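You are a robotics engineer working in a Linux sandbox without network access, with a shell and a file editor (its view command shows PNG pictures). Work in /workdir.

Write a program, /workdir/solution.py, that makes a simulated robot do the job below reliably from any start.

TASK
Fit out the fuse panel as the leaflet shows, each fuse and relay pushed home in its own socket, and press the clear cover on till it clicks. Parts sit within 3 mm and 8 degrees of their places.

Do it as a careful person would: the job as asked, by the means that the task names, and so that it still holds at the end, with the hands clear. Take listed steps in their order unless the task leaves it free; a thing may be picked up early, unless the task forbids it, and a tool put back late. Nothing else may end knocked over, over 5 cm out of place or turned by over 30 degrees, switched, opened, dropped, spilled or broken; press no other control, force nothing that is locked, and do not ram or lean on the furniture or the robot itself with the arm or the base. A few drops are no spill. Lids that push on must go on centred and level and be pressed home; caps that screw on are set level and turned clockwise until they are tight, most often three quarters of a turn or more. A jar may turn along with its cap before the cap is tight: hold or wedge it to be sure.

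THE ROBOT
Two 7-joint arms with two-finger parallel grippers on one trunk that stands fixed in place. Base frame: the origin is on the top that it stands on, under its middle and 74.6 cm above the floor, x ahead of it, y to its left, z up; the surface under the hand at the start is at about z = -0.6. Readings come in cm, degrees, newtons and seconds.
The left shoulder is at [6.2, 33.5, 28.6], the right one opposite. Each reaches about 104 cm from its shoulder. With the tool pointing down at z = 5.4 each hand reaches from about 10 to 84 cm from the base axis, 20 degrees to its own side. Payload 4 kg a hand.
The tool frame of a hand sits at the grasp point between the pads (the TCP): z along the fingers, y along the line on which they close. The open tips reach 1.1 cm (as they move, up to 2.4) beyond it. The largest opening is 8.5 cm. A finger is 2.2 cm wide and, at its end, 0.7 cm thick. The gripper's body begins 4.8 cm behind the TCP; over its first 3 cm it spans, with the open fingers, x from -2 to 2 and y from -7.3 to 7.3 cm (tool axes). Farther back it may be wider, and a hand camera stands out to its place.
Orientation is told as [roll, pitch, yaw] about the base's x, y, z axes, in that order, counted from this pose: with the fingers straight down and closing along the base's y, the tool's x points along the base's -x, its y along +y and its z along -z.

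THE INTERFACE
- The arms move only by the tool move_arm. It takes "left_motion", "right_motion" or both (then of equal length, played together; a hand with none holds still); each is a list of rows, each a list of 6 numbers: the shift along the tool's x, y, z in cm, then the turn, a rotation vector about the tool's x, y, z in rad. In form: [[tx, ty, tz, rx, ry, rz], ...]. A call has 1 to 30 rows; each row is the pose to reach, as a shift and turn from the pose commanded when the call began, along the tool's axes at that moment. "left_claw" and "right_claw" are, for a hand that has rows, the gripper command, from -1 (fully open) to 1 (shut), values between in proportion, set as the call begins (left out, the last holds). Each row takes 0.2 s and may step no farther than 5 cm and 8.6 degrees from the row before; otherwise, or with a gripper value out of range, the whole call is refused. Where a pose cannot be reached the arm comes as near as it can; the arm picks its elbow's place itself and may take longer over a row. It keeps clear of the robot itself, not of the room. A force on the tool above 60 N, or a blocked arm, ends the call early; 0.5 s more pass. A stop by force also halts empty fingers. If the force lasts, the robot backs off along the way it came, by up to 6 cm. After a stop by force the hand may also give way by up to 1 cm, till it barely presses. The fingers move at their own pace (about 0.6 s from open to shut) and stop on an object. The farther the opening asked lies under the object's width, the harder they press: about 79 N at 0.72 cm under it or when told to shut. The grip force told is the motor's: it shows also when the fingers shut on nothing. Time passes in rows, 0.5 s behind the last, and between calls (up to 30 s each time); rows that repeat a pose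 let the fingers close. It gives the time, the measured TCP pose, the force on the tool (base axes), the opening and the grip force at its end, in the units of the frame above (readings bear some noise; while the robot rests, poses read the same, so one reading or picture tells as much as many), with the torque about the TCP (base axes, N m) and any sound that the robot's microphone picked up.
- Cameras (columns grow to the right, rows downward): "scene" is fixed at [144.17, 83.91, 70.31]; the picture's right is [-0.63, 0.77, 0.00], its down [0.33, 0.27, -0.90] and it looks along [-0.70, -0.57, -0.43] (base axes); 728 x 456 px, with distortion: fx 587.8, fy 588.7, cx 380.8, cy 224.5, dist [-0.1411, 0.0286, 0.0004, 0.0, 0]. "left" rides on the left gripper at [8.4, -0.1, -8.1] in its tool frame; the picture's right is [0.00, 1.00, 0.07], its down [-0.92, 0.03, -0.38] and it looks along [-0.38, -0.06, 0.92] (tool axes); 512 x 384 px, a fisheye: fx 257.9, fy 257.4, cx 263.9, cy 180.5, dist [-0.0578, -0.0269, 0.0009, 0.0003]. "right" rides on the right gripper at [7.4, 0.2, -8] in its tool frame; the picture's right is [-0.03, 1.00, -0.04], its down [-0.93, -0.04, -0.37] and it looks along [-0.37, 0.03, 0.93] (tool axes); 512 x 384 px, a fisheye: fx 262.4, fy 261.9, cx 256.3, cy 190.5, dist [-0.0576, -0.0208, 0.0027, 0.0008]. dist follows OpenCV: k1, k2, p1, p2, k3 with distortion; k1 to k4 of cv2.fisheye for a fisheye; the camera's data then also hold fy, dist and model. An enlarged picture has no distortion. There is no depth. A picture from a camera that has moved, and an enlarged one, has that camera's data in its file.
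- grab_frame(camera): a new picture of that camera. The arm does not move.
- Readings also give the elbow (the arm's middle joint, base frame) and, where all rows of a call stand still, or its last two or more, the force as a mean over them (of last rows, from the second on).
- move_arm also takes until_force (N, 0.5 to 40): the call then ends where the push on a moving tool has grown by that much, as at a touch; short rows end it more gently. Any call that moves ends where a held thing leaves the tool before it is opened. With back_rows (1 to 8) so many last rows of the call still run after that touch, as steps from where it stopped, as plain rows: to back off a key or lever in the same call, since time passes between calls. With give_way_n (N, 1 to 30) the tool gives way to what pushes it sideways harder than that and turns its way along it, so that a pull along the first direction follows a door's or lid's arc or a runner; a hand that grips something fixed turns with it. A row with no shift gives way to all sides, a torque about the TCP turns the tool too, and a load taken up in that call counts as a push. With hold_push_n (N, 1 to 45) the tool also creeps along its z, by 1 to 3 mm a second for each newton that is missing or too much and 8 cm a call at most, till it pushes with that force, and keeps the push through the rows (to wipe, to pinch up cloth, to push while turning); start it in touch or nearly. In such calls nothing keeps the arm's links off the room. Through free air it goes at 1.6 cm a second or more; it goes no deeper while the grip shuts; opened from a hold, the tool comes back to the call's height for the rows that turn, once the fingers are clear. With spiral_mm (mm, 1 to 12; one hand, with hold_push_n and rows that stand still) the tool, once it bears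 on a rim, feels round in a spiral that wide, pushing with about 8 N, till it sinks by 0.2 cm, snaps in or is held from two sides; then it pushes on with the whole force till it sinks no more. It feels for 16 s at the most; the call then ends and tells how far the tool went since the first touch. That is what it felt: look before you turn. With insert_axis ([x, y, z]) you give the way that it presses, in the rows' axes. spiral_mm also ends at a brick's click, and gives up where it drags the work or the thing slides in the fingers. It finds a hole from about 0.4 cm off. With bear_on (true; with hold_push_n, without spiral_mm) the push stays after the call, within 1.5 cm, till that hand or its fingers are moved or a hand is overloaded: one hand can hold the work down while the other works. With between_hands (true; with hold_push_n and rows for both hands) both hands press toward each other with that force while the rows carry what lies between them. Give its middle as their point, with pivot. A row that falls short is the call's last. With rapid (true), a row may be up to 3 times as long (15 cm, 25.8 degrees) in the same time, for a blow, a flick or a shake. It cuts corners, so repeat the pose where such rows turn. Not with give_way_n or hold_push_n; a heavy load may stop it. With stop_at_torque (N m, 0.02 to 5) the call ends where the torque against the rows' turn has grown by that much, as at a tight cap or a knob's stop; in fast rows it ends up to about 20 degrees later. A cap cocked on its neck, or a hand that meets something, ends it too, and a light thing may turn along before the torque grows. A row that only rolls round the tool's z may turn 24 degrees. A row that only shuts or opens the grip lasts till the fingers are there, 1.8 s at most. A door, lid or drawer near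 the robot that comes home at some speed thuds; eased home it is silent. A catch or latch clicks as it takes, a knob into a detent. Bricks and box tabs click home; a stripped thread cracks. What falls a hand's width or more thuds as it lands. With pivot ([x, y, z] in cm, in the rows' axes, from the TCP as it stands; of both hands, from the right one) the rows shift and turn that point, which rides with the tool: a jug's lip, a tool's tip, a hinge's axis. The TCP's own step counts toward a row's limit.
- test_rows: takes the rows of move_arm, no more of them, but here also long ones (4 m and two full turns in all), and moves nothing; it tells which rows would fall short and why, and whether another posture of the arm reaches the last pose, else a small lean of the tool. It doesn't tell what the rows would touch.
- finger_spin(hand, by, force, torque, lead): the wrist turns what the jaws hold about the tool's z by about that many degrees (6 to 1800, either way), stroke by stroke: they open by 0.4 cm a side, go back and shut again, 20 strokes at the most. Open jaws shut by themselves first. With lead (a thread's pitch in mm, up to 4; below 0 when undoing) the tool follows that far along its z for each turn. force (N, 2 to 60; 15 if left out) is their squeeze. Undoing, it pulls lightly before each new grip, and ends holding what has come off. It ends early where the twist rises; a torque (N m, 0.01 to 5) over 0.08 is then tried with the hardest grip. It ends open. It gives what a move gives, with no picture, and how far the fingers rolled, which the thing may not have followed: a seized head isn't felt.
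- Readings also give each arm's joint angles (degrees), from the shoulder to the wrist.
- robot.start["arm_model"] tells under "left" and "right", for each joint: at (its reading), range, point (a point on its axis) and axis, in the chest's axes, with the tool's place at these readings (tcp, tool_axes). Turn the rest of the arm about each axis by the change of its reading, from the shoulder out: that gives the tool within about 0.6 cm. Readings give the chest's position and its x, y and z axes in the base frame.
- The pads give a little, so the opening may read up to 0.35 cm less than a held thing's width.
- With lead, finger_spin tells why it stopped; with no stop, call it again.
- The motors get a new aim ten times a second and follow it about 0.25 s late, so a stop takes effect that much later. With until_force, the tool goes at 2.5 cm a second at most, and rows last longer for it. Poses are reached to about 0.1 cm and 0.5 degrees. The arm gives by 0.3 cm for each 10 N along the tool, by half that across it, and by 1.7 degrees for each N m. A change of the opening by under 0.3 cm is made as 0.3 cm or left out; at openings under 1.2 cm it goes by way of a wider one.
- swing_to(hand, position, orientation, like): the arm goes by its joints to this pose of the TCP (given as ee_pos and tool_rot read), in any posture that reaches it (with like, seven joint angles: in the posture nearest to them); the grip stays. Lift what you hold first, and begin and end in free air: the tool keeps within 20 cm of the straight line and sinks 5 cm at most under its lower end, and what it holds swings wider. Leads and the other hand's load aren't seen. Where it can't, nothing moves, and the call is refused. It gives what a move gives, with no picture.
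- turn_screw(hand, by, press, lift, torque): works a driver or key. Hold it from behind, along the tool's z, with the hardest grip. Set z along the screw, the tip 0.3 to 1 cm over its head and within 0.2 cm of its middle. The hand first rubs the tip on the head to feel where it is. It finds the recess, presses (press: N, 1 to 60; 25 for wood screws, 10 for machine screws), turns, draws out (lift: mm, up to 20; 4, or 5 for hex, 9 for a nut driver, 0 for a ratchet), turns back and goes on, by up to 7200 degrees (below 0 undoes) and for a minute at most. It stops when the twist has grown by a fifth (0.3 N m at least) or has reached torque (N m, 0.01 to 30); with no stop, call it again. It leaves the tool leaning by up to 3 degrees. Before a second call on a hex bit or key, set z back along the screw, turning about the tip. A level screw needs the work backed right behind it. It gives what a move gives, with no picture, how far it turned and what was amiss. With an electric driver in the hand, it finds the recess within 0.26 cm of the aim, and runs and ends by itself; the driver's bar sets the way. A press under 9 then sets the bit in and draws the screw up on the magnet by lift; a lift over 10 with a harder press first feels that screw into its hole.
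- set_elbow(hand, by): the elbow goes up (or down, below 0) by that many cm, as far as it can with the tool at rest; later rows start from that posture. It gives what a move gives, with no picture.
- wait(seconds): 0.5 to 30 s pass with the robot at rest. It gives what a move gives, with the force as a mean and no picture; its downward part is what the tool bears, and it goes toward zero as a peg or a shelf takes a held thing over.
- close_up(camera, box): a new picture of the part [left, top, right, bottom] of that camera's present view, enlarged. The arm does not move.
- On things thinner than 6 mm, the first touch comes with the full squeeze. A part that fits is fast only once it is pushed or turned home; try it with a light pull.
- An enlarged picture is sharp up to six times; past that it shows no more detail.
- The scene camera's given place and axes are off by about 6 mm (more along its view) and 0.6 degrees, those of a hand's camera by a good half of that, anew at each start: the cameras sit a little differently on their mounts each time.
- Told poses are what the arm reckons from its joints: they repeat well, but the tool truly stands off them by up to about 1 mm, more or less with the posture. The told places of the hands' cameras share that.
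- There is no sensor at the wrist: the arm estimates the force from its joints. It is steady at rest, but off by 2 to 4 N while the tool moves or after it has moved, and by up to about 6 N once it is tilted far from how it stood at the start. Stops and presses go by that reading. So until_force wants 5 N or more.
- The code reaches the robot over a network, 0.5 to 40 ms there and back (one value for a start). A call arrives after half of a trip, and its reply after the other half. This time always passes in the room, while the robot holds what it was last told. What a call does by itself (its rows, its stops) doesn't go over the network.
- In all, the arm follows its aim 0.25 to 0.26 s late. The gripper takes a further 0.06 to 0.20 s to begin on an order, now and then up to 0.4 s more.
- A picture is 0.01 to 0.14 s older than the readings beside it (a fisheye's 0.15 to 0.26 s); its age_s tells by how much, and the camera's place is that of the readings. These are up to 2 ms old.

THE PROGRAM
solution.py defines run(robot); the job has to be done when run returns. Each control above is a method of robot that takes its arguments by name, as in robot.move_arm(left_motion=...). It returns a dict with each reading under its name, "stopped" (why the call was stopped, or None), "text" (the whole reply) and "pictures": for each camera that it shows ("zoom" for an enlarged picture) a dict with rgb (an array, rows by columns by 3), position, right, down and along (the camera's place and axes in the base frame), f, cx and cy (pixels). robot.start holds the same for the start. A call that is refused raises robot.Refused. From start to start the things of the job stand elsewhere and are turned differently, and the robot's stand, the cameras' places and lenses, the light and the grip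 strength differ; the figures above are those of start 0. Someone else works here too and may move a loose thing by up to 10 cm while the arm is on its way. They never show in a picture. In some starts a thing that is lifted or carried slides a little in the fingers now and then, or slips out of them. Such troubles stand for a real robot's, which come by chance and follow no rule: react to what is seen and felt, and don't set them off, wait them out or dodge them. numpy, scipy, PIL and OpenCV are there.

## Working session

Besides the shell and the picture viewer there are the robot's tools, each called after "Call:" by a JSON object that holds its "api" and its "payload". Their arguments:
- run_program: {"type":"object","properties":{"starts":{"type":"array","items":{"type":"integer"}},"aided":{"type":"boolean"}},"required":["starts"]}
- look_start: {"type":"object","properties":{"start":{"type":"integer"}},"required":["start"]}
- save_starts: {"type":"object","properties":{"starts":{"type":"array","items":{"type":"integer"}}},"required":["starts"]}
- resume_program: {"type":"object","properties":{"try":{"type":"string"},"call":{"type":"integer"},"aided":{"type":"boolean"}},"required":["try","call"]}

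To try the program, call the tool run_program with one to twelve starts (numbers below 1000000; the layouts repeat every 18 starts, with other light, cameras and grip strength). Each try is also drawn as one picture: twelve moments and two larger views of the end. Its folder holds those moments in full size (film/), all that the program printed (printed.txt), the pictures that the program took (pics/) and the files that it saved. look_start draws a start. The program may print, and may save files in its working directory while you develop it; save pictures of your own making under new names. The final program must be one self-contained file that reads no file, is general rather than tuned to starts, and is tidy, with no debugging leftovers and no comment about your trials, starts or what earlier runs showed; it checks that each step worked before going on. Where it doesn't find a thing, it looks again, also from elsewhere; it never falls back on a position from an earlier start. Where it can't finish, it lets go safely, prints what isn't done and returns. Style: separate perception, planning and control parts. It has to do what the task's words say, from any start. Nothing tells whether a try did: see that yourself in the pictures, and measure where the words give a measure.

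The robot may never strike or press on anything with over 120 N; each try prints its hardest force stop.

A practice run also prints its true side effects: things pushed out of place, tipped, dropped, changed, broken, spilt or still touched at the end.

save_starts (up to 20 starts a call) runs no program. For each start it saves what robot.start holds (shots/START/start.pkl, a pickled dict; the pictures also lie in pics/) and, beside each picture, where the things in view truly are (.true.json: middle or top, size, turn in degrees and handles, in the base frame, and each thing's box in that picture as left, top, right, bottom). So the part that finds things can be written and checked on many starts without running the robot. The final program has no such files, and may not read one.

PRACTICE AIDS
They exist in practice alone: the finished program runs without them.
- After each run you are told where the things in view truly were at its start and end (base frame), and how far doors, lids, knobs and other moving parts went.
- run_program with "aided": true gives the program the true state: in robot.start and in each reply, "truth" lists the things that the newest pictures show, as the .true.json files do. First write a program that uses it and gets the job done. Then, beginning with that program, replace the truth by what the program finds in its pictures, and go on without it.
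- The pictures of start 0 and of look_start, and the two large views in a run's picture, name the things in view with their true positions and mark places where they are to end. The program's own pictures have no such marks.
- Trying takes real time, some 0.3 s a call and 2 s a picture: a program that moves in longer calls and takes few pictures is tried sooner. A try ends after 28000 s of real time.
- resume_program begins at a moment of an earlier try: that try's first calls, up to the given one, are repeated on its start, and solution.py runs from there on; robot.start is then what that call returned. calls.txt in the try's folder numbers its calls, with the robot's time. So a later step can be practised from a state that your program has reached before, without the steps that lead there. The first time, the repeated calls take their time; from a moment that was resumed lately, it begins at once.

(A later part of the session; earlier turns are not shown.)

View /tmp/m.png

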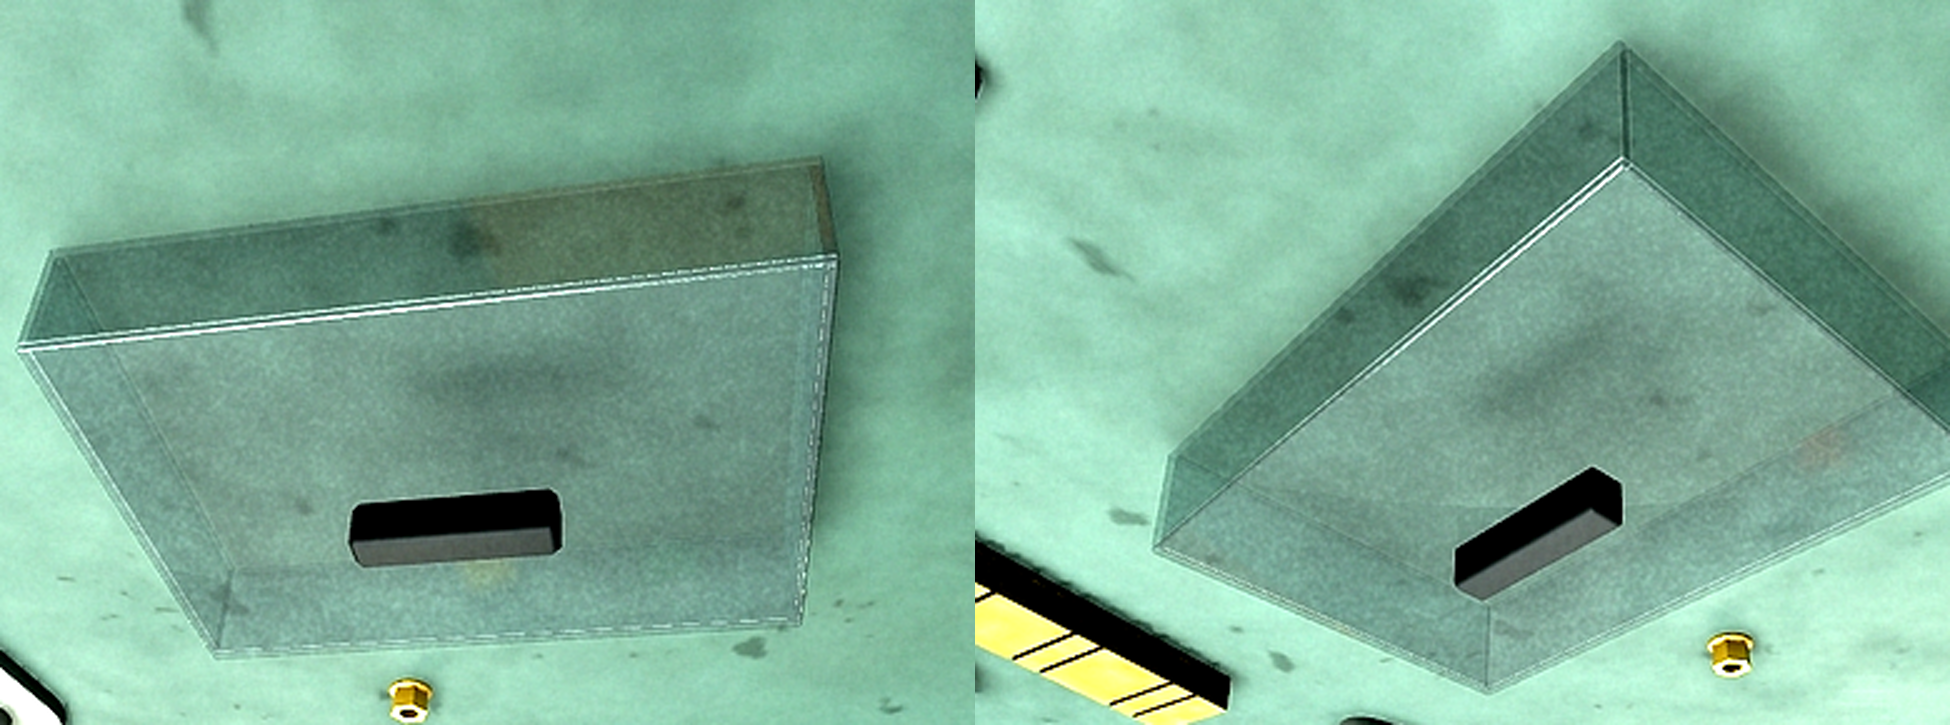

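```bash
cd /workdir && wc -l src/*.py dev/*.py && cat src/00_head.py src/10_view.py src/11_panel.py
```

```text
  109 src/00_head.py
   69 src/10_view.py
  173 src/11_panel.py
   61 src/12_colour.py
  224 src/13_shape.py
  226 src/30_kin.py
   46 src/31_views.py
  110 src/40_arm.py
   27 dev/base.py
   53 dev/c1.py
   13 dev/e1.py
   24 dev/e2.py
   24 dev/e3.py
   22 dev/e4.py
   27 dev/e5.py
   20 dev/e6.py
   77 dev/kin0.py
   30 dev/lib.py
   13 dev/mont.py
    3 dev/mp.py
   21 dev/rec.py
   71 dev/t1.py
   23 dev/t10.py
   19 dev/t11.py
   36 dev/t12.py
   25 dev/t13.py
    5 dev/t14.py
   23 dev/t2.py
   34 dev/t3.py
   13 dev/t4.py
   15 dev/t5.py
    4 dev/t6.py
   11 dev/t7.py
    6 dev/t8.py
   20 dev/t9.py
    9 dev/truth.py
 1686 total
"""Fit out the fuse panel: the relays, the fuses by rising rating, then the clear cover.

Lengths are in cm, forces in N, angles in radians unless a name says degrees.
A pose is a 4 x 4 matrix in the robot's base frame.
"""
import itertools

import cv2
import numpy as np
from scipy import ndimage
from scipy.optimize import least_squares, linear_sum_assignment
from scipy.sparse import csr_matrix
from scipy.sparse.csgraph import dijkstra
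from scipy.spatial.transform import Rotation

X, Y, Z = np.eye(3)
TOOL_DOWN = np.diag([-1.0, 1.0, -1.0])


class Trouble(Exception):
    """A step did not work out; the message says what was seen or felt."""


# ======================================================================================
# Geometry
# ======================================================================================

def pose(axes=np.eye(3), position=(0.0, 0.0, 0.0)):
    axes, position = np.asarray(axes, float), np.asarray(position, float)
    out = np.zeros(np.broadcast_shapes(axes.shape[:-2], position.shape[:-1]) + (4, 4))
    out[..., :3, :3], out[..., :3, 3], out[..., 3, 3] = axes, position, 1.0
    return out


def inverse(frame):
    return np.linalg.inv(frame)


def shifted(frame, shift):
    """The pose moved by a shift given in base axes."""
    return pose(frame[..., :3, :3], frame[..., :3, 3] + shift)


def transform(frame, points):
    """Points (m, 3) of one or many frames, in the base frame: (..., m, 3)."""
    return np.asarray(points, float) @ np.swapaxes(frame[..., :3, :3], -1, -2) + frame[..., None, :3, 3]


def rotation(vectors):
    vectors = np.array(vectors, float)
    return Rotation.from_rotvec(vectors.reshape(-1, 3)).as_matrix().reshape(vectors.shape[:-1] + (3, 3))


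def turn(axis, degrees):
    return rotation(np.multiply.outer(np.radians(degrees), axis))


def rotation_vector(axes):
    return Rotation.from_matrix(axes).as_rotvec()


def difference(a, b):
    """Distance and angle in degrees between two poses."""
    angle = np.linalg.norm(rotation_vector(a[:3, :3].T @ b[:3, :3]))
    return np.linalg.norm(a[:3, 3] - b[:3, 3]), np.degrees(angle)


def norm(vectors):
    return np.linalg.norm(vectors, axis=-1)


def unit(vectors):
    return vectors / np.maximum(norm(vectors), 1e-9)[..., None]


def grid(*values):
    """All combinations of the values, one to a row."""
    return np.stack(np.meshgrid(*values, indexing="ij"), -1).reshape(-1, len(values)).astype(float)


def sheet(frame, xs, ys, z=0.0):
    """Points of a plane of the frame, laid out as a picture: rows by ys, columns by xs."""
    return transform(frame, grid(ys, xs, [z])[:, [1, 0, 2]]).reshape(len(ys), len(xs), 3)


class Box:
    """A box about a frame's origin, grown all round by a radius."""

    def __init__(self, frame, half, radius=0.0):
        self.frame, self.half, self.radius = frame, np.asarray(half, float), radius

    @classmethod
    def between(cls, frame, low, high, radius=0.0):
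        low, high = np.asarray(low, float), np.asarray(high, float)
        return cls(frame @ pose(position=(low + high) / 2), np.abs(high - low) / 2, radius)

    @classmethod
    def rod(cls, a, b, radius):
        a, b = np.asarray(a, float), np.asarray(b, float)
        axes = np.linalg.svd((b - a)[:, None])[0]
        return cls(pose(axes, (a + b) / 2), [norm(b - a) / 2, 0, 0], radius)

    def distance(self, points):
        over = np.abs((points - self.frame[:3, 3]) @ self.frame[:3, :3]) - self.half
        return norm(np.maximum(over, 0)) + np.minimum(over.max(-1), 0) - self.radius

    def surface(self, spacing):
        points = grid(*[np.linspace(-h, h, int(np.ceil(2 * h / spacing)) + 1) for h in self.half])
        return transform(self.frame, points[(np.abs(points) > self.half - 1e-6).any(1)])
# ======================================================================================
# Perception: pictures
# ======================================================================================

class Camera:
    """What calibration finds out about a camera: the correction to its told pose, and its colours."""

    def __init__(self):
        self.mount = np.eye(4)
        self.palette = None


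class View:
    """A picture with the data of its camera."""

    def __init__(self, picture, camera=None):
        self.rgb = np.ascontiguousarray(picture["rgb"], np.uint8)
        axes = np.array([picture["right"], picture["down"], picture["along"]], float).T
        self.told = pose(Rotation.from_matrix(axes).as_matrix(), picture["position"])
        self.camera = camera or Camera()
        self.focal = np.array([picture["f"], picture.get("fy", picture["f"])], float)
        self.centre = np.array([picture["cx"], picture["cy"]], float) - 0.5
        self.fisheye = picture.get("model") == "fisheye"
        self.distortion = picture.get("dist")
        self.size = np.array(self.rgb.shape[1::-1])

    @property
    def frame(self):
        return self.told @ self.camera.mount

    @property
    def position(self):
        return self.frame[:3, 3]

    def project(self, points, frame=None):
        frame = self.frame if frame is None else frame
        local = (points - frame[:3, 3]) @ frame[:3, :3]
        flat = local[..., :2] / np.maximum(local[..., 2:], 1e-3)
        if self.distortion is not None:
            radius = np.maximum(norm(flat)[..., None], 1e-9)
            bent = np.arctan(radius) if self.fisheye else radius
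            square = np.minimum(bent, 1.3) ** 2
            terms = self.distortion if self.fisheye else self.distortion[:2]
            flat = flat * bent / radius * (1 + sum(k * square ** (i + 1) for i, k in enumerate(terms)))
        return flat * self.focal + self.centre

    def rays(self, pixels):
        """Directions of pixels of an enlarged picture, which has no distortion."""
        flat = (np.asarray(pixels, float) - self.centre) / self.focal
        return unit(np.concatenate([flat, np.ones_like(flat[..., :1])], -1)) @ self.frame[:3, :3].T

    def on_level(self, pixels, height):
        rays = self.rays(pixels)
        return self.position + rays * (height - self.position[2]) / np.minimum(rays[..., 2:], -1e-3)

    def shows(self, pixels, border=1):
        return ((pixels >= border) & (pixels <= self.size - 1 - border)).all(-1)

    def sample(self, image, points):
        """Values of an image of this view at points in the room, and which of them it shows."""
        pixels = self.project(points)
        flat = np.clip(pixels, -9, 9999).reshape(-1, 2).astype(np.float32)
        table = np.resize(flat, (len(flat) // 1024 + 1, 1024, 2))
        values = cv2.remap(image, table, None, cv2.INTER_LINEAR, borderMode=cv2.BORDER_REPLICATE)
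        values = values.reshape((-1,) + image.shape[2:])[:len(flat)]
        return values.reshape(pixels.shape[:-1] + image.shape[2:]), self.shows(pixels)

    def grey(self):
        return self.rgb.astype(np.float32).mean(2)
# ======================================================================================
# Perception: the panel, which is also the target that the hand cameras are calibrated on
# ======================================================================================

# The kit's drawing sizes. The panel's frame is at the middle of its top, y towards the relays.
PANEL_HALF = (9.7, 6.9)
PANEL_HEIGHT = 3.41
LEDGE_DEPTH = 0.6
SOCKETS = np.array([(x, y, 0.0) for y in (-4.6, -0.3) for x in np.linspace(-7.5, 7.5, 6)]
                   + [(x, 4.5, 0.0) for x in np.linspace(-6.9, 6.9, 4)])
PAD_HALVES = np.array([(0.665, 1.615)] * 12 + [(1.42, 1.615)] * 4)
FIRST_LETTERS = {       # where each label begins, and its first letter in squares of 0.08 cm
    "20 A": (-0.48, "+###+. #####+ +++### ..+##+ .+##++ +##+.. ####++ #####+ ......"),
    "30 A": (-0.48, "+###+. #####+ +++### ..###+ ..###+ +++### #####+ +###+. ......"),
    "40 A": (-0.48, "..+#+. .+###+ .####+ +####+ ###### ###### +++##+ ...++. ......"),
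    "50 A": (-0.48, "+###+. ###++. ###+.+ #####+ +++### ++.### #####+ +###+. ......"),
    "60 A": (-0.48, ".###+. #####+ ##++++ #####+ ###### ##+### #####+ +###+. ......"),
    "pump": (-1.12, "+##++. #####+ ##.+## ##+### ####++ ##.... #+.... +..... ......"),
    "fan": (-0.88, "+####+ ###+++ ##+... ###+++ #####+ ##+... ##.... ++.... ......"),
    "horn": (-1.12, "+...++ #+..## ##.+## ###### ##++## #+..## #+..## +..... ......"),
}
RELAYS = ("pump", "fan", "horn")
FUSES = ("20 A", "30 A", "40 A", "50 A", "60 A")


class Panel:
    def __init__(self, position, yaw, scale):
        self.yaw, self.scale = yaw, scale
        self.frame = pose(rotation(yaw * Z), position)
        self.centre = self.frame[:3, 3]
        self.bench = self.centre[2] - PANEL_HEIGHT * scale

    def place(self, points):
        """Points of the drawing, in the base frame."""
        return np.asarray(points, float) * self.scale @ self.frame[:3, :3].T + self.centre

    def socket(self, index):
        return pose(self.frame[:3, :3], self.place(SOCKETS[index]))

    def box(self, low, high, radius=0.0):
        return Box.between(self.frame, np.multiply(low, self.scale), np.multiply(high, self.scale), radius)


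def panel_drawing(step):
    """The panel's top from above: dark, with light pads and a label in front of each."""
    xs, ys = np.meshgrid(*[np.arange(-13, 13.001, step)] * 2)
    image = np.zeros(xs.shape, np.float32)
    for (x, y, _), (half_x, half_y) in zip(SOCKETS, PAD_HALVES):
        image[(abs(xs - x) < half_x) & (abs(ys - y) < half_y)] = 1.0
        image[(abs(xs - x) < 0.75 * half_x) & (abs(ys - y + 2.02) < 0.32)] = 0.9
    top = (abs(xs) < PANEL_HALF[0]) & (abs(ys) < PANEL_HALF[1])
    return image, top.astype(np.float32)


def match_panel(view, centre, reach, cell, yaws_deg, scales):
    """The best match of the drawing within a reach of the centre: its score and the panel."""
    steps = np.arange(-reach - 13, reach + 13, cell)
    points = sheet(pose(position=centre), steps, steps)
    blur = 0.4 * cell * view.focal[0] / norm(view.position - centre)
    image, shown = view.sample(np.sqrt(cv2.GaussianBlur(view.grey(), (0, 0), blur)), points)
    image[~shown] = np.median(image)
    drawing, top = panel_drawing(0.1)
    drawing = cv2.GaussianBlur(drawing, (0, 0), 5 * cell)
    half = int(13 / cell)
    best = (-1.0, None)
    for yaw, scale in itertools.product(yaws_deg, scales):
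        warp = cv2.getRotationMatrix2D((130, 130), -float(yaw), 0.1 * scale / cell)
        warp[:, 2] += half - 130
        wanted, mask = (cv2.warpAffine(a, warp, (2 * half + 1,) * 2) for a in (drawing, top))
        wanted = (wanted - (wanted * mask).sum() / mask.sum()) * mask
        product, total, squares = (cv2.matchTemplate(a, b, cv2.TM_CCORR)
                                   for a, b in ((image, wanted), (image, mask), (image ** 2, mask)))
        spread = np.maximum(squares - total ** 2 / mask.sum(), 0.3 * mask.sum())
        _, score, _, (column, row) = cv2.minMaxLoc(product / np.sqrt(spread * (wanted ** 2).sum()))
        if score > best[0]:
            best = (score, Panel(points[row + half, column + half], np.radians(yaw), scale))
    return best


def search_panel(view, centre=(50.0, 0.0, 2.7), reach=50):
    """Looks for the panel anywhere in a view; the place is only as good as the guessed height."""
    _, rough = match_panel(view, np.array(centre), reach, 0.4, range(0, 360, 5), (0.9, 0.97, 1.04))
    yaws = np.degrees(rough.yaw) + np.add.outer([0, 180], np.arange(-4, 4.1, 1.0)).ravel()
    return match_panel(view, rough.centre, 3, 0.15, yaws, rough.scale * np.linspace(0.94, 1.06, 9))


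def peak(profiles, offsets):
    """The offset at which each profile is highest, between samples, and its height."""
    index = np.clip(profiles.argmax(-1), 1, len(offsets) - 2)
    before, at, after = (np.take_along_axis(profiles, index[..., None] + k, -1)[..., 0] for k in (-1, 0, 1))
    between = np.clip(0.5 * (before - after) / np.minimum(before - 2 * at + after, -1e-6), -1, 1)
    return offsets[index] + between * (offsets[1] - offsets[0]), at


def pad_pixels(view, panel):
    """The sockets whose pads the view shows whole, and the pixels of their middles."""
    grey, offsets = view.grey(), np.arange(-0.24, 0.241, 0.01)
    indices, pixels = [], []
    for index, (middle, (half_x, half_y)) in enumerate(zip(SOCKETS, PAD_HALVES)):
        sides = ((X, Y, half_x, half_y), (-X, Y, half_x, half_y), (Y, X, half_y, half_x), (-Y, X, half_y, half_x))
        points = [middle + out * (far + offsets[:, None, None]) + along * np.linspace(0.2 - wide, wide - 0.2, 20)[:, None]
                  for out, along, far, wide in sides]
        values, shown = view.sample(grey, panel.place(points))
        pad_grey = np.median(values[:2, :8])
        profiles = np.minimum(values, pad_grey).mean(2) / max(pad_grey, 1.0)
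        edges, strengths = peak(-ndimage.gaussian_filter1d(profiles, 2, order=1), offsets)
        true_size = max(abs(edges[0] + edges[1]), abs(edges[2] + edges[3])) < 0.12
        if shown.all() and true_size and strengths.min() > 0.008:
            indices.append(index)
            shift = (X * (edges[0] - edges[1]) + Y * (edges[2] - edges[3])) / 2
            pixels.append(view.project(panel.place(middle + shift)))
    return np.array(indices, int), np.reshape(pixels, (-1, 2))


def sight_panel(view, panel):
    """Finds the pads in a view that is not calibrated yet: (view, indices, pixels) or None."""
    score, seen = match_panel(view, panel.centre, 4, 0.12, np.degrees(panel.yaw) + np.arange(-2.4, 2.5, 0.8),
                              panel.scale * np.linspace(0.95, 1.05, 9))
    indices, pixels = pad_pixels(view, seen)
    return (view, indices, pixels) if score > 0.5 and len(indices) >= 6 else None


def small_move(values):
    """A pose from a shift in cm and a rotation vector in degrees."""
    return pose(rotation(np.radians(values[..., 3:])), values[..., :3])


def calibrate(sightings, panel):
    """Fits the panel and each camera's mount to the sightings, given by camera.

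    Each picture may be a little off its told pose. Returns the panel, the mounts by camera
    and the largest such offset in cm.
    """
    seen = [(k, *sighting) for k, camera in enumerate(sightings) for sighting in sightings[camera]]
    usual = np.r_[np.ones(6 * len(sightings)), np.tile([0.05] * 3 + [0.04] * 3, len(seen))]

    def unpack(values):
        moves = small_move(values[5:].reshape(-1, 6))
        return Panel(values[:3], values[3], values[4]), moves[:len(sightings)], moves[len(sightings):]

    def errors(values):
        fitted, mounts, offsets = unpack(values)
        out = [values[5:] / usual]
        for (k, view, indices, pixels), offset in zip(seen, offsets):
            miss = view.project(fitted.place(SOCKETS[indices]), view.told @ offset @ mounts[k]) - pixels
            out.append(miss.ravel() / 0.15)
        return np.concatenate(out)

    first = np.r_[panel.centre, panel.yaw, panel.scale, 0 * usual]
    rough = least_squares(errors, first, max_nfev=8)
    fitted, mounts, offsets = unpack(least_squares(errors, rough.x, loss="soft_l1", f_scale=2, max_nfev=10).x)
    return fitted, dict(zip(sightings, mounts)), offsets


def label_match(view, panel, index, kind):
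    """How well the label in front of a socket matches a kind of part."""
    left, letter = FIRST_LETTERS[kind]
    letter = np.array([[".+#".index(c) for c in row] for row in letter.split()], np.float32)
    letter = cv2.resize(letter, None, fx=4, fy=4)
    points = sheet(pose(position=SOCKETS[index]), left + np.arange(-0.11, 0.6, 0.02), np.arange(-1.57, -2.52, -0.02))
    return cv2.matchTemplate(view.sample(view.grey(), panel.place(points))[0], letter, cv2.TM_CCOEFF_NORMED).max()


def read_labels(sightings, panel):
    """The kind of part that each socket's label asks for."""
    labels = []
    for index, socket in enumerate(SOCKETS):
        views = [view for view, indices, _ in sightings if index in indices]
        if not views:
            raise Trouble("a socket's label is hidden")
        labels.append(max(RELAYS if socket[1] > 0 else FUSES,
                          key=lambda kind: sum(label_match(view, panel, index, kind) for view in views)))
    return labels
```

```bash
cd /workdir && cat src/12_colour.py src/13_shape.py
```

```text
# ======================================================================================
# Perception: colours
# ======================================================================================

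HUES_DEG = {"20 A": -86, "30 A": -142, "40 A": -64, "50 A": -2, "60 A": 147}


def ramp(values, low, high):
    return np.clip((values - low) / (high - low), 0, 1)


def tones(rgb):
    """Logarithms of red over green, blue over green, and the brightness."""
    logs = np.log(np.asarray(rgb, np.float32) + 10)
    return np.stack([logs[..., 0] - logs[..., 1], logs[..., 2] - logs[..., 1], logs.max(-1)], -1)


def hue_gap(a_deg, b_deg):
    return np.abs((a_deg - b_deg + 180) % 360 - 180)


class Palette:
    """How one camera shows white and the bench, measured on the pads and beside the panel."""

    def __init__(self, views, panel):
        def measure(points):
            samples = [view.sample(view.rgb, panel.place(points)) for view in views]
            return np.median(tones(np.vstack([rgb[shown] for rgb, shown in samples])), 0)[:2]

        self.white = measure(SOCKETS) + np.float32([0.03, -0.04])
        self.bench = measure(grid(range(-14, 15), (-14, -12, -10, 13, 15), [-PANEL_HEIGHT])) - self.white

    def bench_brightness(self, view):
        tone = tones(view.rgb[::6, ::6]).reshape(-1, 3)
        bench = norm(tone[:, :2] - self.white - self.bench) < 0.4 * norm(self.bench)
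        return np.percentile(tone[bench if bench.mean() > 0.03 else slice(None), 2], 60)


class Colours:
    """What the pixels of a view, or of a patch of it, look like."""

    def __init__(self, view, rgb):
        palette, tone = view.camera.palette, tones(rgb)
        self.chroma = tone[..., :2] - palette.white
        self.light = tone[..., 2] - palette.bench_brightness(view)
        self.strength = norm(self.chroma)
        self.hue = np.degrees(np.arctan2(self.chroma[..., 1], self.chroma[..., 0]))
        bench_strength = norm(palette.bench)
        self.vivid = ramp(self.strength, bench_strength + 0.1, bench_strength + 0.3) * ramp(self.light, -0.9, -0.5)
        neutral = np.maximum(ramp(self.strength, 0.85 * bench_strength, 0.45 * bench_strength), rgb.min(-1) > 235)
        self.pale = neutral * ramp(self.light, -0.25, 0.05)
        self.dark = ramp(self.light, -0.3, -0.55) * ramp(self.strength, 0.45, 0.3)
        along = self.chroma @ unit(palette.bench)
        across = np.sqrt(np.maximum(self.strength ** 2 - along ** 2, 0))
        self.bench = ((along > 0.6 * bench_strength) & (along < bench_strength + 0.2) & (across < 0.1)
                      & (np.abs(self.light + 0.1) < 0.45))

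    def body(self, kind):
        if kind in FUSES:
            return self.vivid * ramp(hue_gap(self.hue, HUES_DEG[kind]), 22, 10)
        return self.dark if kind == "fan" else self.pale
# ======================================================================================
# Perception: the pose of a thing of known shape, from its edges in one or more views
# ======================================================================================

def spread(low, high, spacing):
    count = max(int(round((high - low) / spacing)), 1)
    return low + (high - low) * (np.arange(count) + 0.5) / count


def box_edges(centre, half, spacing):
    """Samples of a box's edges: point, direction and the normals of the two faces, (n, 4, 3)."""
    edges = []
    for (along, a, b), way_a, way_b in itertools.product(((X, Y, Z), (Y, Z, X), (Z, X, Y)), (1, -1), (1, -1)):
        corner = centre + (way_a * a + way_b * b) * half
        reach = 0.92 * along @ half
        edges += [(corner + along * t, along, way_a * a, way_b * b) for t in spread(-reach, reach, spacing)]
    return np.array(edges)


class Shape:
    """A fuse or relay. Its frame is at the body's middle: x across the flat pins, z away from them."""

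    def __init__(self, kind, scale):
        self.is_fuse = kind in FUSES
        if self.is_fuse:
            half, pins, pin_half, pin_length, rounding = (0.45, 1.46, 1.075), grid([0], [-0.815, 0.815]), 0.41, 1.27, 0.12
        else:
            half, pins, pin_half, pin_length, rounding = (1.2, 1.4, 1.25), grid([-0.71, 0.71], [-0.75, 0.75]), 0.32, 1.11, 0.16
        self.half, self.pins = np.multiply(half, scale), pins * scale
        self.pin_half, self.pin_length, self.rounding = pin_half * scale, pin_length * scale, rounding
        self.tip = -self.half[2] - self.pin_length
        self.radius = 3.0
        self.coarse_edges, self.edges = self._edges(0.5), self._edges(0.2)
        self.faces = np.array([((normal + np.roll(np.abs(normal), 1) * a + np.roll(np.abs(normal), 2) * b) * self.half, normal)
                               for normal in np.vstack([np.eye(3), -np.eye(3)]) for a, b in grid(*[[-0.6, 0.6]] * 2)])
        self.pin_spots = np.array([(x, y, z) for x, y in self.pins for z in spread(self.tip, -self.half[2], 0.4)])

    def _edges(self, spacing):
        edges = list(box_edges(np.zeros(3), self.half - self.rounding, spacing))
        for x, y in self.pins:
            edges += [((x, y + way * self.pin_half, z), Z, 0 * Z, 0 * Z)
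                      for way in (1, -1) for z in spread(self.tip + 0.15, -self.half[2] - 0.05, spacing)]
            edges += [((x, y + t, self.tip), Y, 0 * Z, 0 * Z) for t in spread(-0.2, 0.2, spacing)]
        return np.array(edges)

    def hidden(self, points, eyes):
        """Whether the body stands between points and eyes, all in the shape's frame."""
        rays = eyes - points + 1e-9
        a, b = (-self.half - points) / rays, (self.half - points) / rays
        return np.maximum(np.minimum(a, b).max(-1), 0) < np.maximum(a, b).min(-1)

    def edge_weights(self, edges, eyes):
        """1 for an edge on the outline, less for one between two faces in view, 0 for a hidden one."""
        rays = eyes - edges[:, 0]
        facing = ((rays * edges[:, 2]).sum(-1) > 0).astype(int) + ((rays * edges[:, 3]).sum(-1) > 0)
        weights = np.array([0.0, 1.0, 0.4])[facing]
        pin = ~edges[:, 2].any(1)
        weights[..., pin] = ~self.hidden(edges[pin, 0], eyes)
        return weights

    def boxes(self, frame):
        reach = np.abs(self.pins).max(0) + [0.05, self.pin_half]
        return [Box(frame, self.half), Box.between(frame, (*-reach, self.tip), (*reach, 0))]


def edge_channels(rgb):
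    logs = np.log(rgb.astype(np.float32) + 30)
    mean = logs.mean(-1, keepdims=True)
    return 0.6 * mean + 1.6 * (logs - mean)


class Patch:
    """The picture of the surroundings of a point, square to the line of sight, in cells of one size."""

    def __init__(self, view, centre, cells, cell):
        self.centre, self.cell, self.eye = centre, cell, view.position
        self.distance = norm(centre - self.eye)
        along = unit(centre - self.eye)
        right = unit(np.cross(view.frame[:3, 1], along))
        self.axes = np.stack([right, np.cross(along, right), along], -1)
        steps = np.arange(-3 * cells - 1, 3 * cells + 2) * cell / 3
        rgb, shown = view.sample(view.rgb, sheet(pose(self.axes, centre), steps, steps))
        self.rgb = cv2.resize(rgb, (2 * cells + 1,) * 2, interpolation=cv2.INTER_AREA)
        self.shown = shown[1::3, 1::3]

    def cells(self, offsets):
        local = offsets @ self.axes
        return local[..., :2] / (1 + local[..., 2:] / self.distance) / self.cell

    def edges(self):
        """Edge strength times the cosine and the sine of twice the edge's direction."""
        channels = edge_channels(self.rgb)
        dx, dy = cv2.Scharr(channels, -1, 1, 0) / 16, cv2.Scharr(channels, -1, 0, 1) / 16
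        level = cv2.dilate((dx * dx + dy * dy).sum(-1), np.ones((3, 3))) + 0.07 ** 2
        return [1.4 * cv2.GaussianBlur(a.sum(-1) / level * self.shown, (0, 0), 0.7) for a in (dy * dy - dx * dx, -2 * dx * dy)]


def match_scores(view, shape, kind, axes, centres, cell=0.13):
    """How well the shape explains the view, for each orientation (rows) and place (columns)."""
    middle = centres.mean(0)
    window, reach = int(shape.radius / cell), int(1.15 * norm(centres - middle).max() / cell) + 1
    patch = Patch(view, middle, window + reach, cell)
    colours = Colours(view, patch.rgb)
    layers = np.array(patch.edges() + [colours.body(kind) * patch.shown, colours.pale * patch.shown], np.float32)
    side = layers.shape[1]

    def indices(points, layer):
        cells = np.clip(np.rint(patch.cells(points @ np.swapaxes(axes, 1, 2))), -window, window).astype(int) + side // 2
        return (layer * side + cells[..., 1]) * side + cells[..., 0]

    eyes = ((patch.eye - middle) @ axes)[:, None]
    edges = shape.coarse_edges
    along = edges[:, 1] @ np.swapaxes(axes, 1, 2) @ patch.axes[:, :2]
    angle = 2 * np.arctan2(along[..., 1], along[..., 0])
    seen = shape.edge_weights(edges, eyes)
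    on_edges = seen * norm(along)
    areas = shape.half.prod() / np.abs(shape.faces[:, 1] @ shape.half)
    on_body = 1.2 * areas * np.maximum((unit(eyes - shape.faces[:, 0]) * shape.faces[:, 1]).sum(-1), 0)
    on_pins = ~shape.hidden(shape.pin_spots, eyes) * (0.15 + 0.85 * np.abs(unit(eyes)[..., 0]))
    weights = np.hstack([on_edges * np.cos(angle), on_edges * np.sin(angle), on_body, on_pins]).astype(np.float32)
    places = np.hstack([indices(points, layer) for layer, points in
                        enumerate((edges[:, 0], edges[:, 0], shape.faces[:, 0], shape.pin_spots))])
    used, columns = np.unique(places.ravel(), return_inverse=True)
    templates = csr_matrix((weights.ravel(), columns, np.arange(len(axes) + 1) * weights.shape[1]))
    templates.eliminate_zeros()
    shifts = np.clip(np.rint(patch.cells(centres - middle)), -reach, reach).astype(int) @ [1, side]
    shifts, which = np.unique(shifts, return_inverse=True)
    full = (on_edges * seen).sum(1) + on_body.sum(1) + on_pins.sum(1) + 8
    return (templates @ layers.ravel()[used[:, None] + shifts] / np.float32(full[:, None]))[:, which]


def best_matches(views, shape, kind, axes, centres, count):
    """The best few clearly different poses among all these orientations at all these places."""
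    scores = sum(match_scores(view, shape, kind, axes, centres) for view in views) / len(views)
    places, best = scores.argmax(1), scores.max(1)
    matches = []
    while len(matches) < count and best.max() > -1:
        index = best.argmax()
        matches.append((best[index], pose(axes[index], centres[places[index]])))
        alike = np.einsum("nij,ij->nj", axes, axes[index])
        best[(np.abs(alike[:, 0]) > 0.9) & (alike[:, 2] > 0.9)] = -1
    return matches


def edge_misses(view, channels, shape, frame, reach):
    """For the edge samples in view: their places, normals, how far off the picture has them, and their weights."""
    edges = shape.edges
    weights = shape.edge_weights(edges, transform(inverse(frame), [view.position]))
    points, rays = transform(frame, edges[:, 0]), transform(frame, edges[:, 0]) - view.position
    normals = np.cross(edges[:, 1] @ frame[:3, :3].T, unit(rays))
    lengths, normals = norm(normals), unit(normals)
    outward = (unit(edges[:, 2] + edges[:, 3]) @ frame[:3, :3].T * normals).sum(1)
    points = points + normals * shape.rounding * np.where(weights == 1, np.sign(outward), outward)[:, None]
    keep = (weights > 0) & (lengths > 0.25)
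    points, normals = points[keep], normals[keep]
    grain = max(norm(rays).mean() / view.focal[0], 0.03)
    offsets = np.arange(-reach - 2 * grain, reach + 2.01 * grain, grain / 2)
    profiles, shown = view.sample(channels, points[:, None] + normals[:, None] * offsets[:, None])
    slopes = 5 * norm(ndimage.gaussian_filter1d(profiles, 1.3, axis=1, order=1, mode="nearest"))
    crests = slopes == ndimage.maximum_filter1d(slopes, 3, axis=1)
    merit = crests * slopes / (slopes + 0.15) * np.exp(-0.7 * (offsets / (reach + grain)) ** 2)
    near = np.abs(np.arange(len(offsets)) - merit.argmax(1)[:, None]) <= 1
    misses, contrast = peak(slopes * near, offsets)
    return points, normals, misses, weights[keep] ** 2 * lengths[keep], ramp(contrast, 0.02, 0.08) * shown.all(1), grain


def refine(views, shape, frame, freedom, axes=np.eye(3), reaches=(0.3, 0.2, 0.12, 0.08, 0.08)):
    """Moves a pose onto the edges in the views; returns it and the share of its edges that are there.

    The freedom tells how far it may be off along and about the given axes, in cm and degrees.
    """
    channels = [edge_channels(view.rgb) for view in views]
    stiffness = np.kron(np.eye(2), axes.T) / np.r_[freedom[:3], np.radians(freedom[3:])][:, None]
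    moved = np.zeros(6)
    for reach in reaches:
        rows, wanted, shares = [stiffness], [-stiffness @ moved], []
        for view, image in zip(views, channels):
            points, normals, misses, weights, found, grain = edge_misses(view, image, shape, frame, reach)
            trust = np.sqrt(weights * found / (1 + (misses / (0.4 * reach)) ** 2)) / grain
            rows.append(np.hstack([normals, np.cross(points - frame[:3, 3], normals)]) * trust[:, None])
            wanted.append(misses * trust)
            shares.append((weights * found * ramp(np.abs(misses), 0.06 + 0.6 * grain, 0.02 + 0.3 * grain)).sum() / weights.sum())
        step = np.linalg.lstsq(np.vstack(rows), np.concatenate(wanted), rcond=None)[0]
        frame = pose(rotation(step[3:]) @ frame[:3, :3], frame[:3, 3] + step[:3])
        moved += step
    return frame, np.mean(shares)


def best_fit(views, shape, kind, frames, freedom, axes=np.eye(3)):
    """Refines each pose and returns the best one's quality, from 0 to about 1, and the pose."""
    fits = []
    for frame in frames:
        frame, share = refine(views, shape, frame, freedom, axes)
        (match, _), = best_matches(views, shape, kind, frame[None, :3, :3], frame[None, :3, 3], 1)
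        fits.append(((share + match) / 2, frame))
    return max(fits, key=lambda fit: fit[0])


LYING_FREEDOM = (1, 1, 0.004, 0.1, 0.1, 20)
FULL_FREEDOM = (1, 1, 0.5, 20, 20, 20)


def all_orientations(step_deg=13):
    """Evenly spread orientations, without the half turn about z that leaves a part the same."""
    count = int(41253 / step_deg ** 2)
    tilts = turn(Z, 137.508 * np.arange(count)) @ turn(Y, np.degrees(np.arccos(np.linspace(1, -1, count))))
    return (tilts[:, None] @ turn(Z, spread(0, 180, step_deg))).reshape(-1, 3, 3)


def fit_lying(views, shape, kind, spot, bench, reach=1.0):
    """The best pose of a part that lies on one of its sides on the bench near a spot."""
    steps, frames = np.arange(-reach, reach + 0.01, 0.125), []
    for up, lying in enumerate([turn(Y, -90), turn(X, 90)][:1 if shape.is_fuse else 2]):
        centres = grid(spot[0] + steps, spot[1] + steps, [bench + shape.half[up]])
        frames += [frame for _, frame in best_matches(views, shape, kind, turn(Z, np.arange(0, 360, 6)) @ lying, centres, 2)]
    return best_fit(views, shape, kind, frames, LYING_FREEDOM)


def fit_anyhow(views, shape, kind, spot, reach=1.1):
    """The best pose of a part that may stand or lean in any way near a spot."""
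    offsets = grid(*[np.arange(-reach, reach + 0.01, 0.2)] * 3)
    centres = spot + offsets[norm(offsets) < 1.15 * reach]
    matches = best_matches(views, shape, kind, all_orientations(), centres, 8)
    return best_fit(views, shape, kind, [frame for _, frame in matches], FULL_FREEDOM)
```

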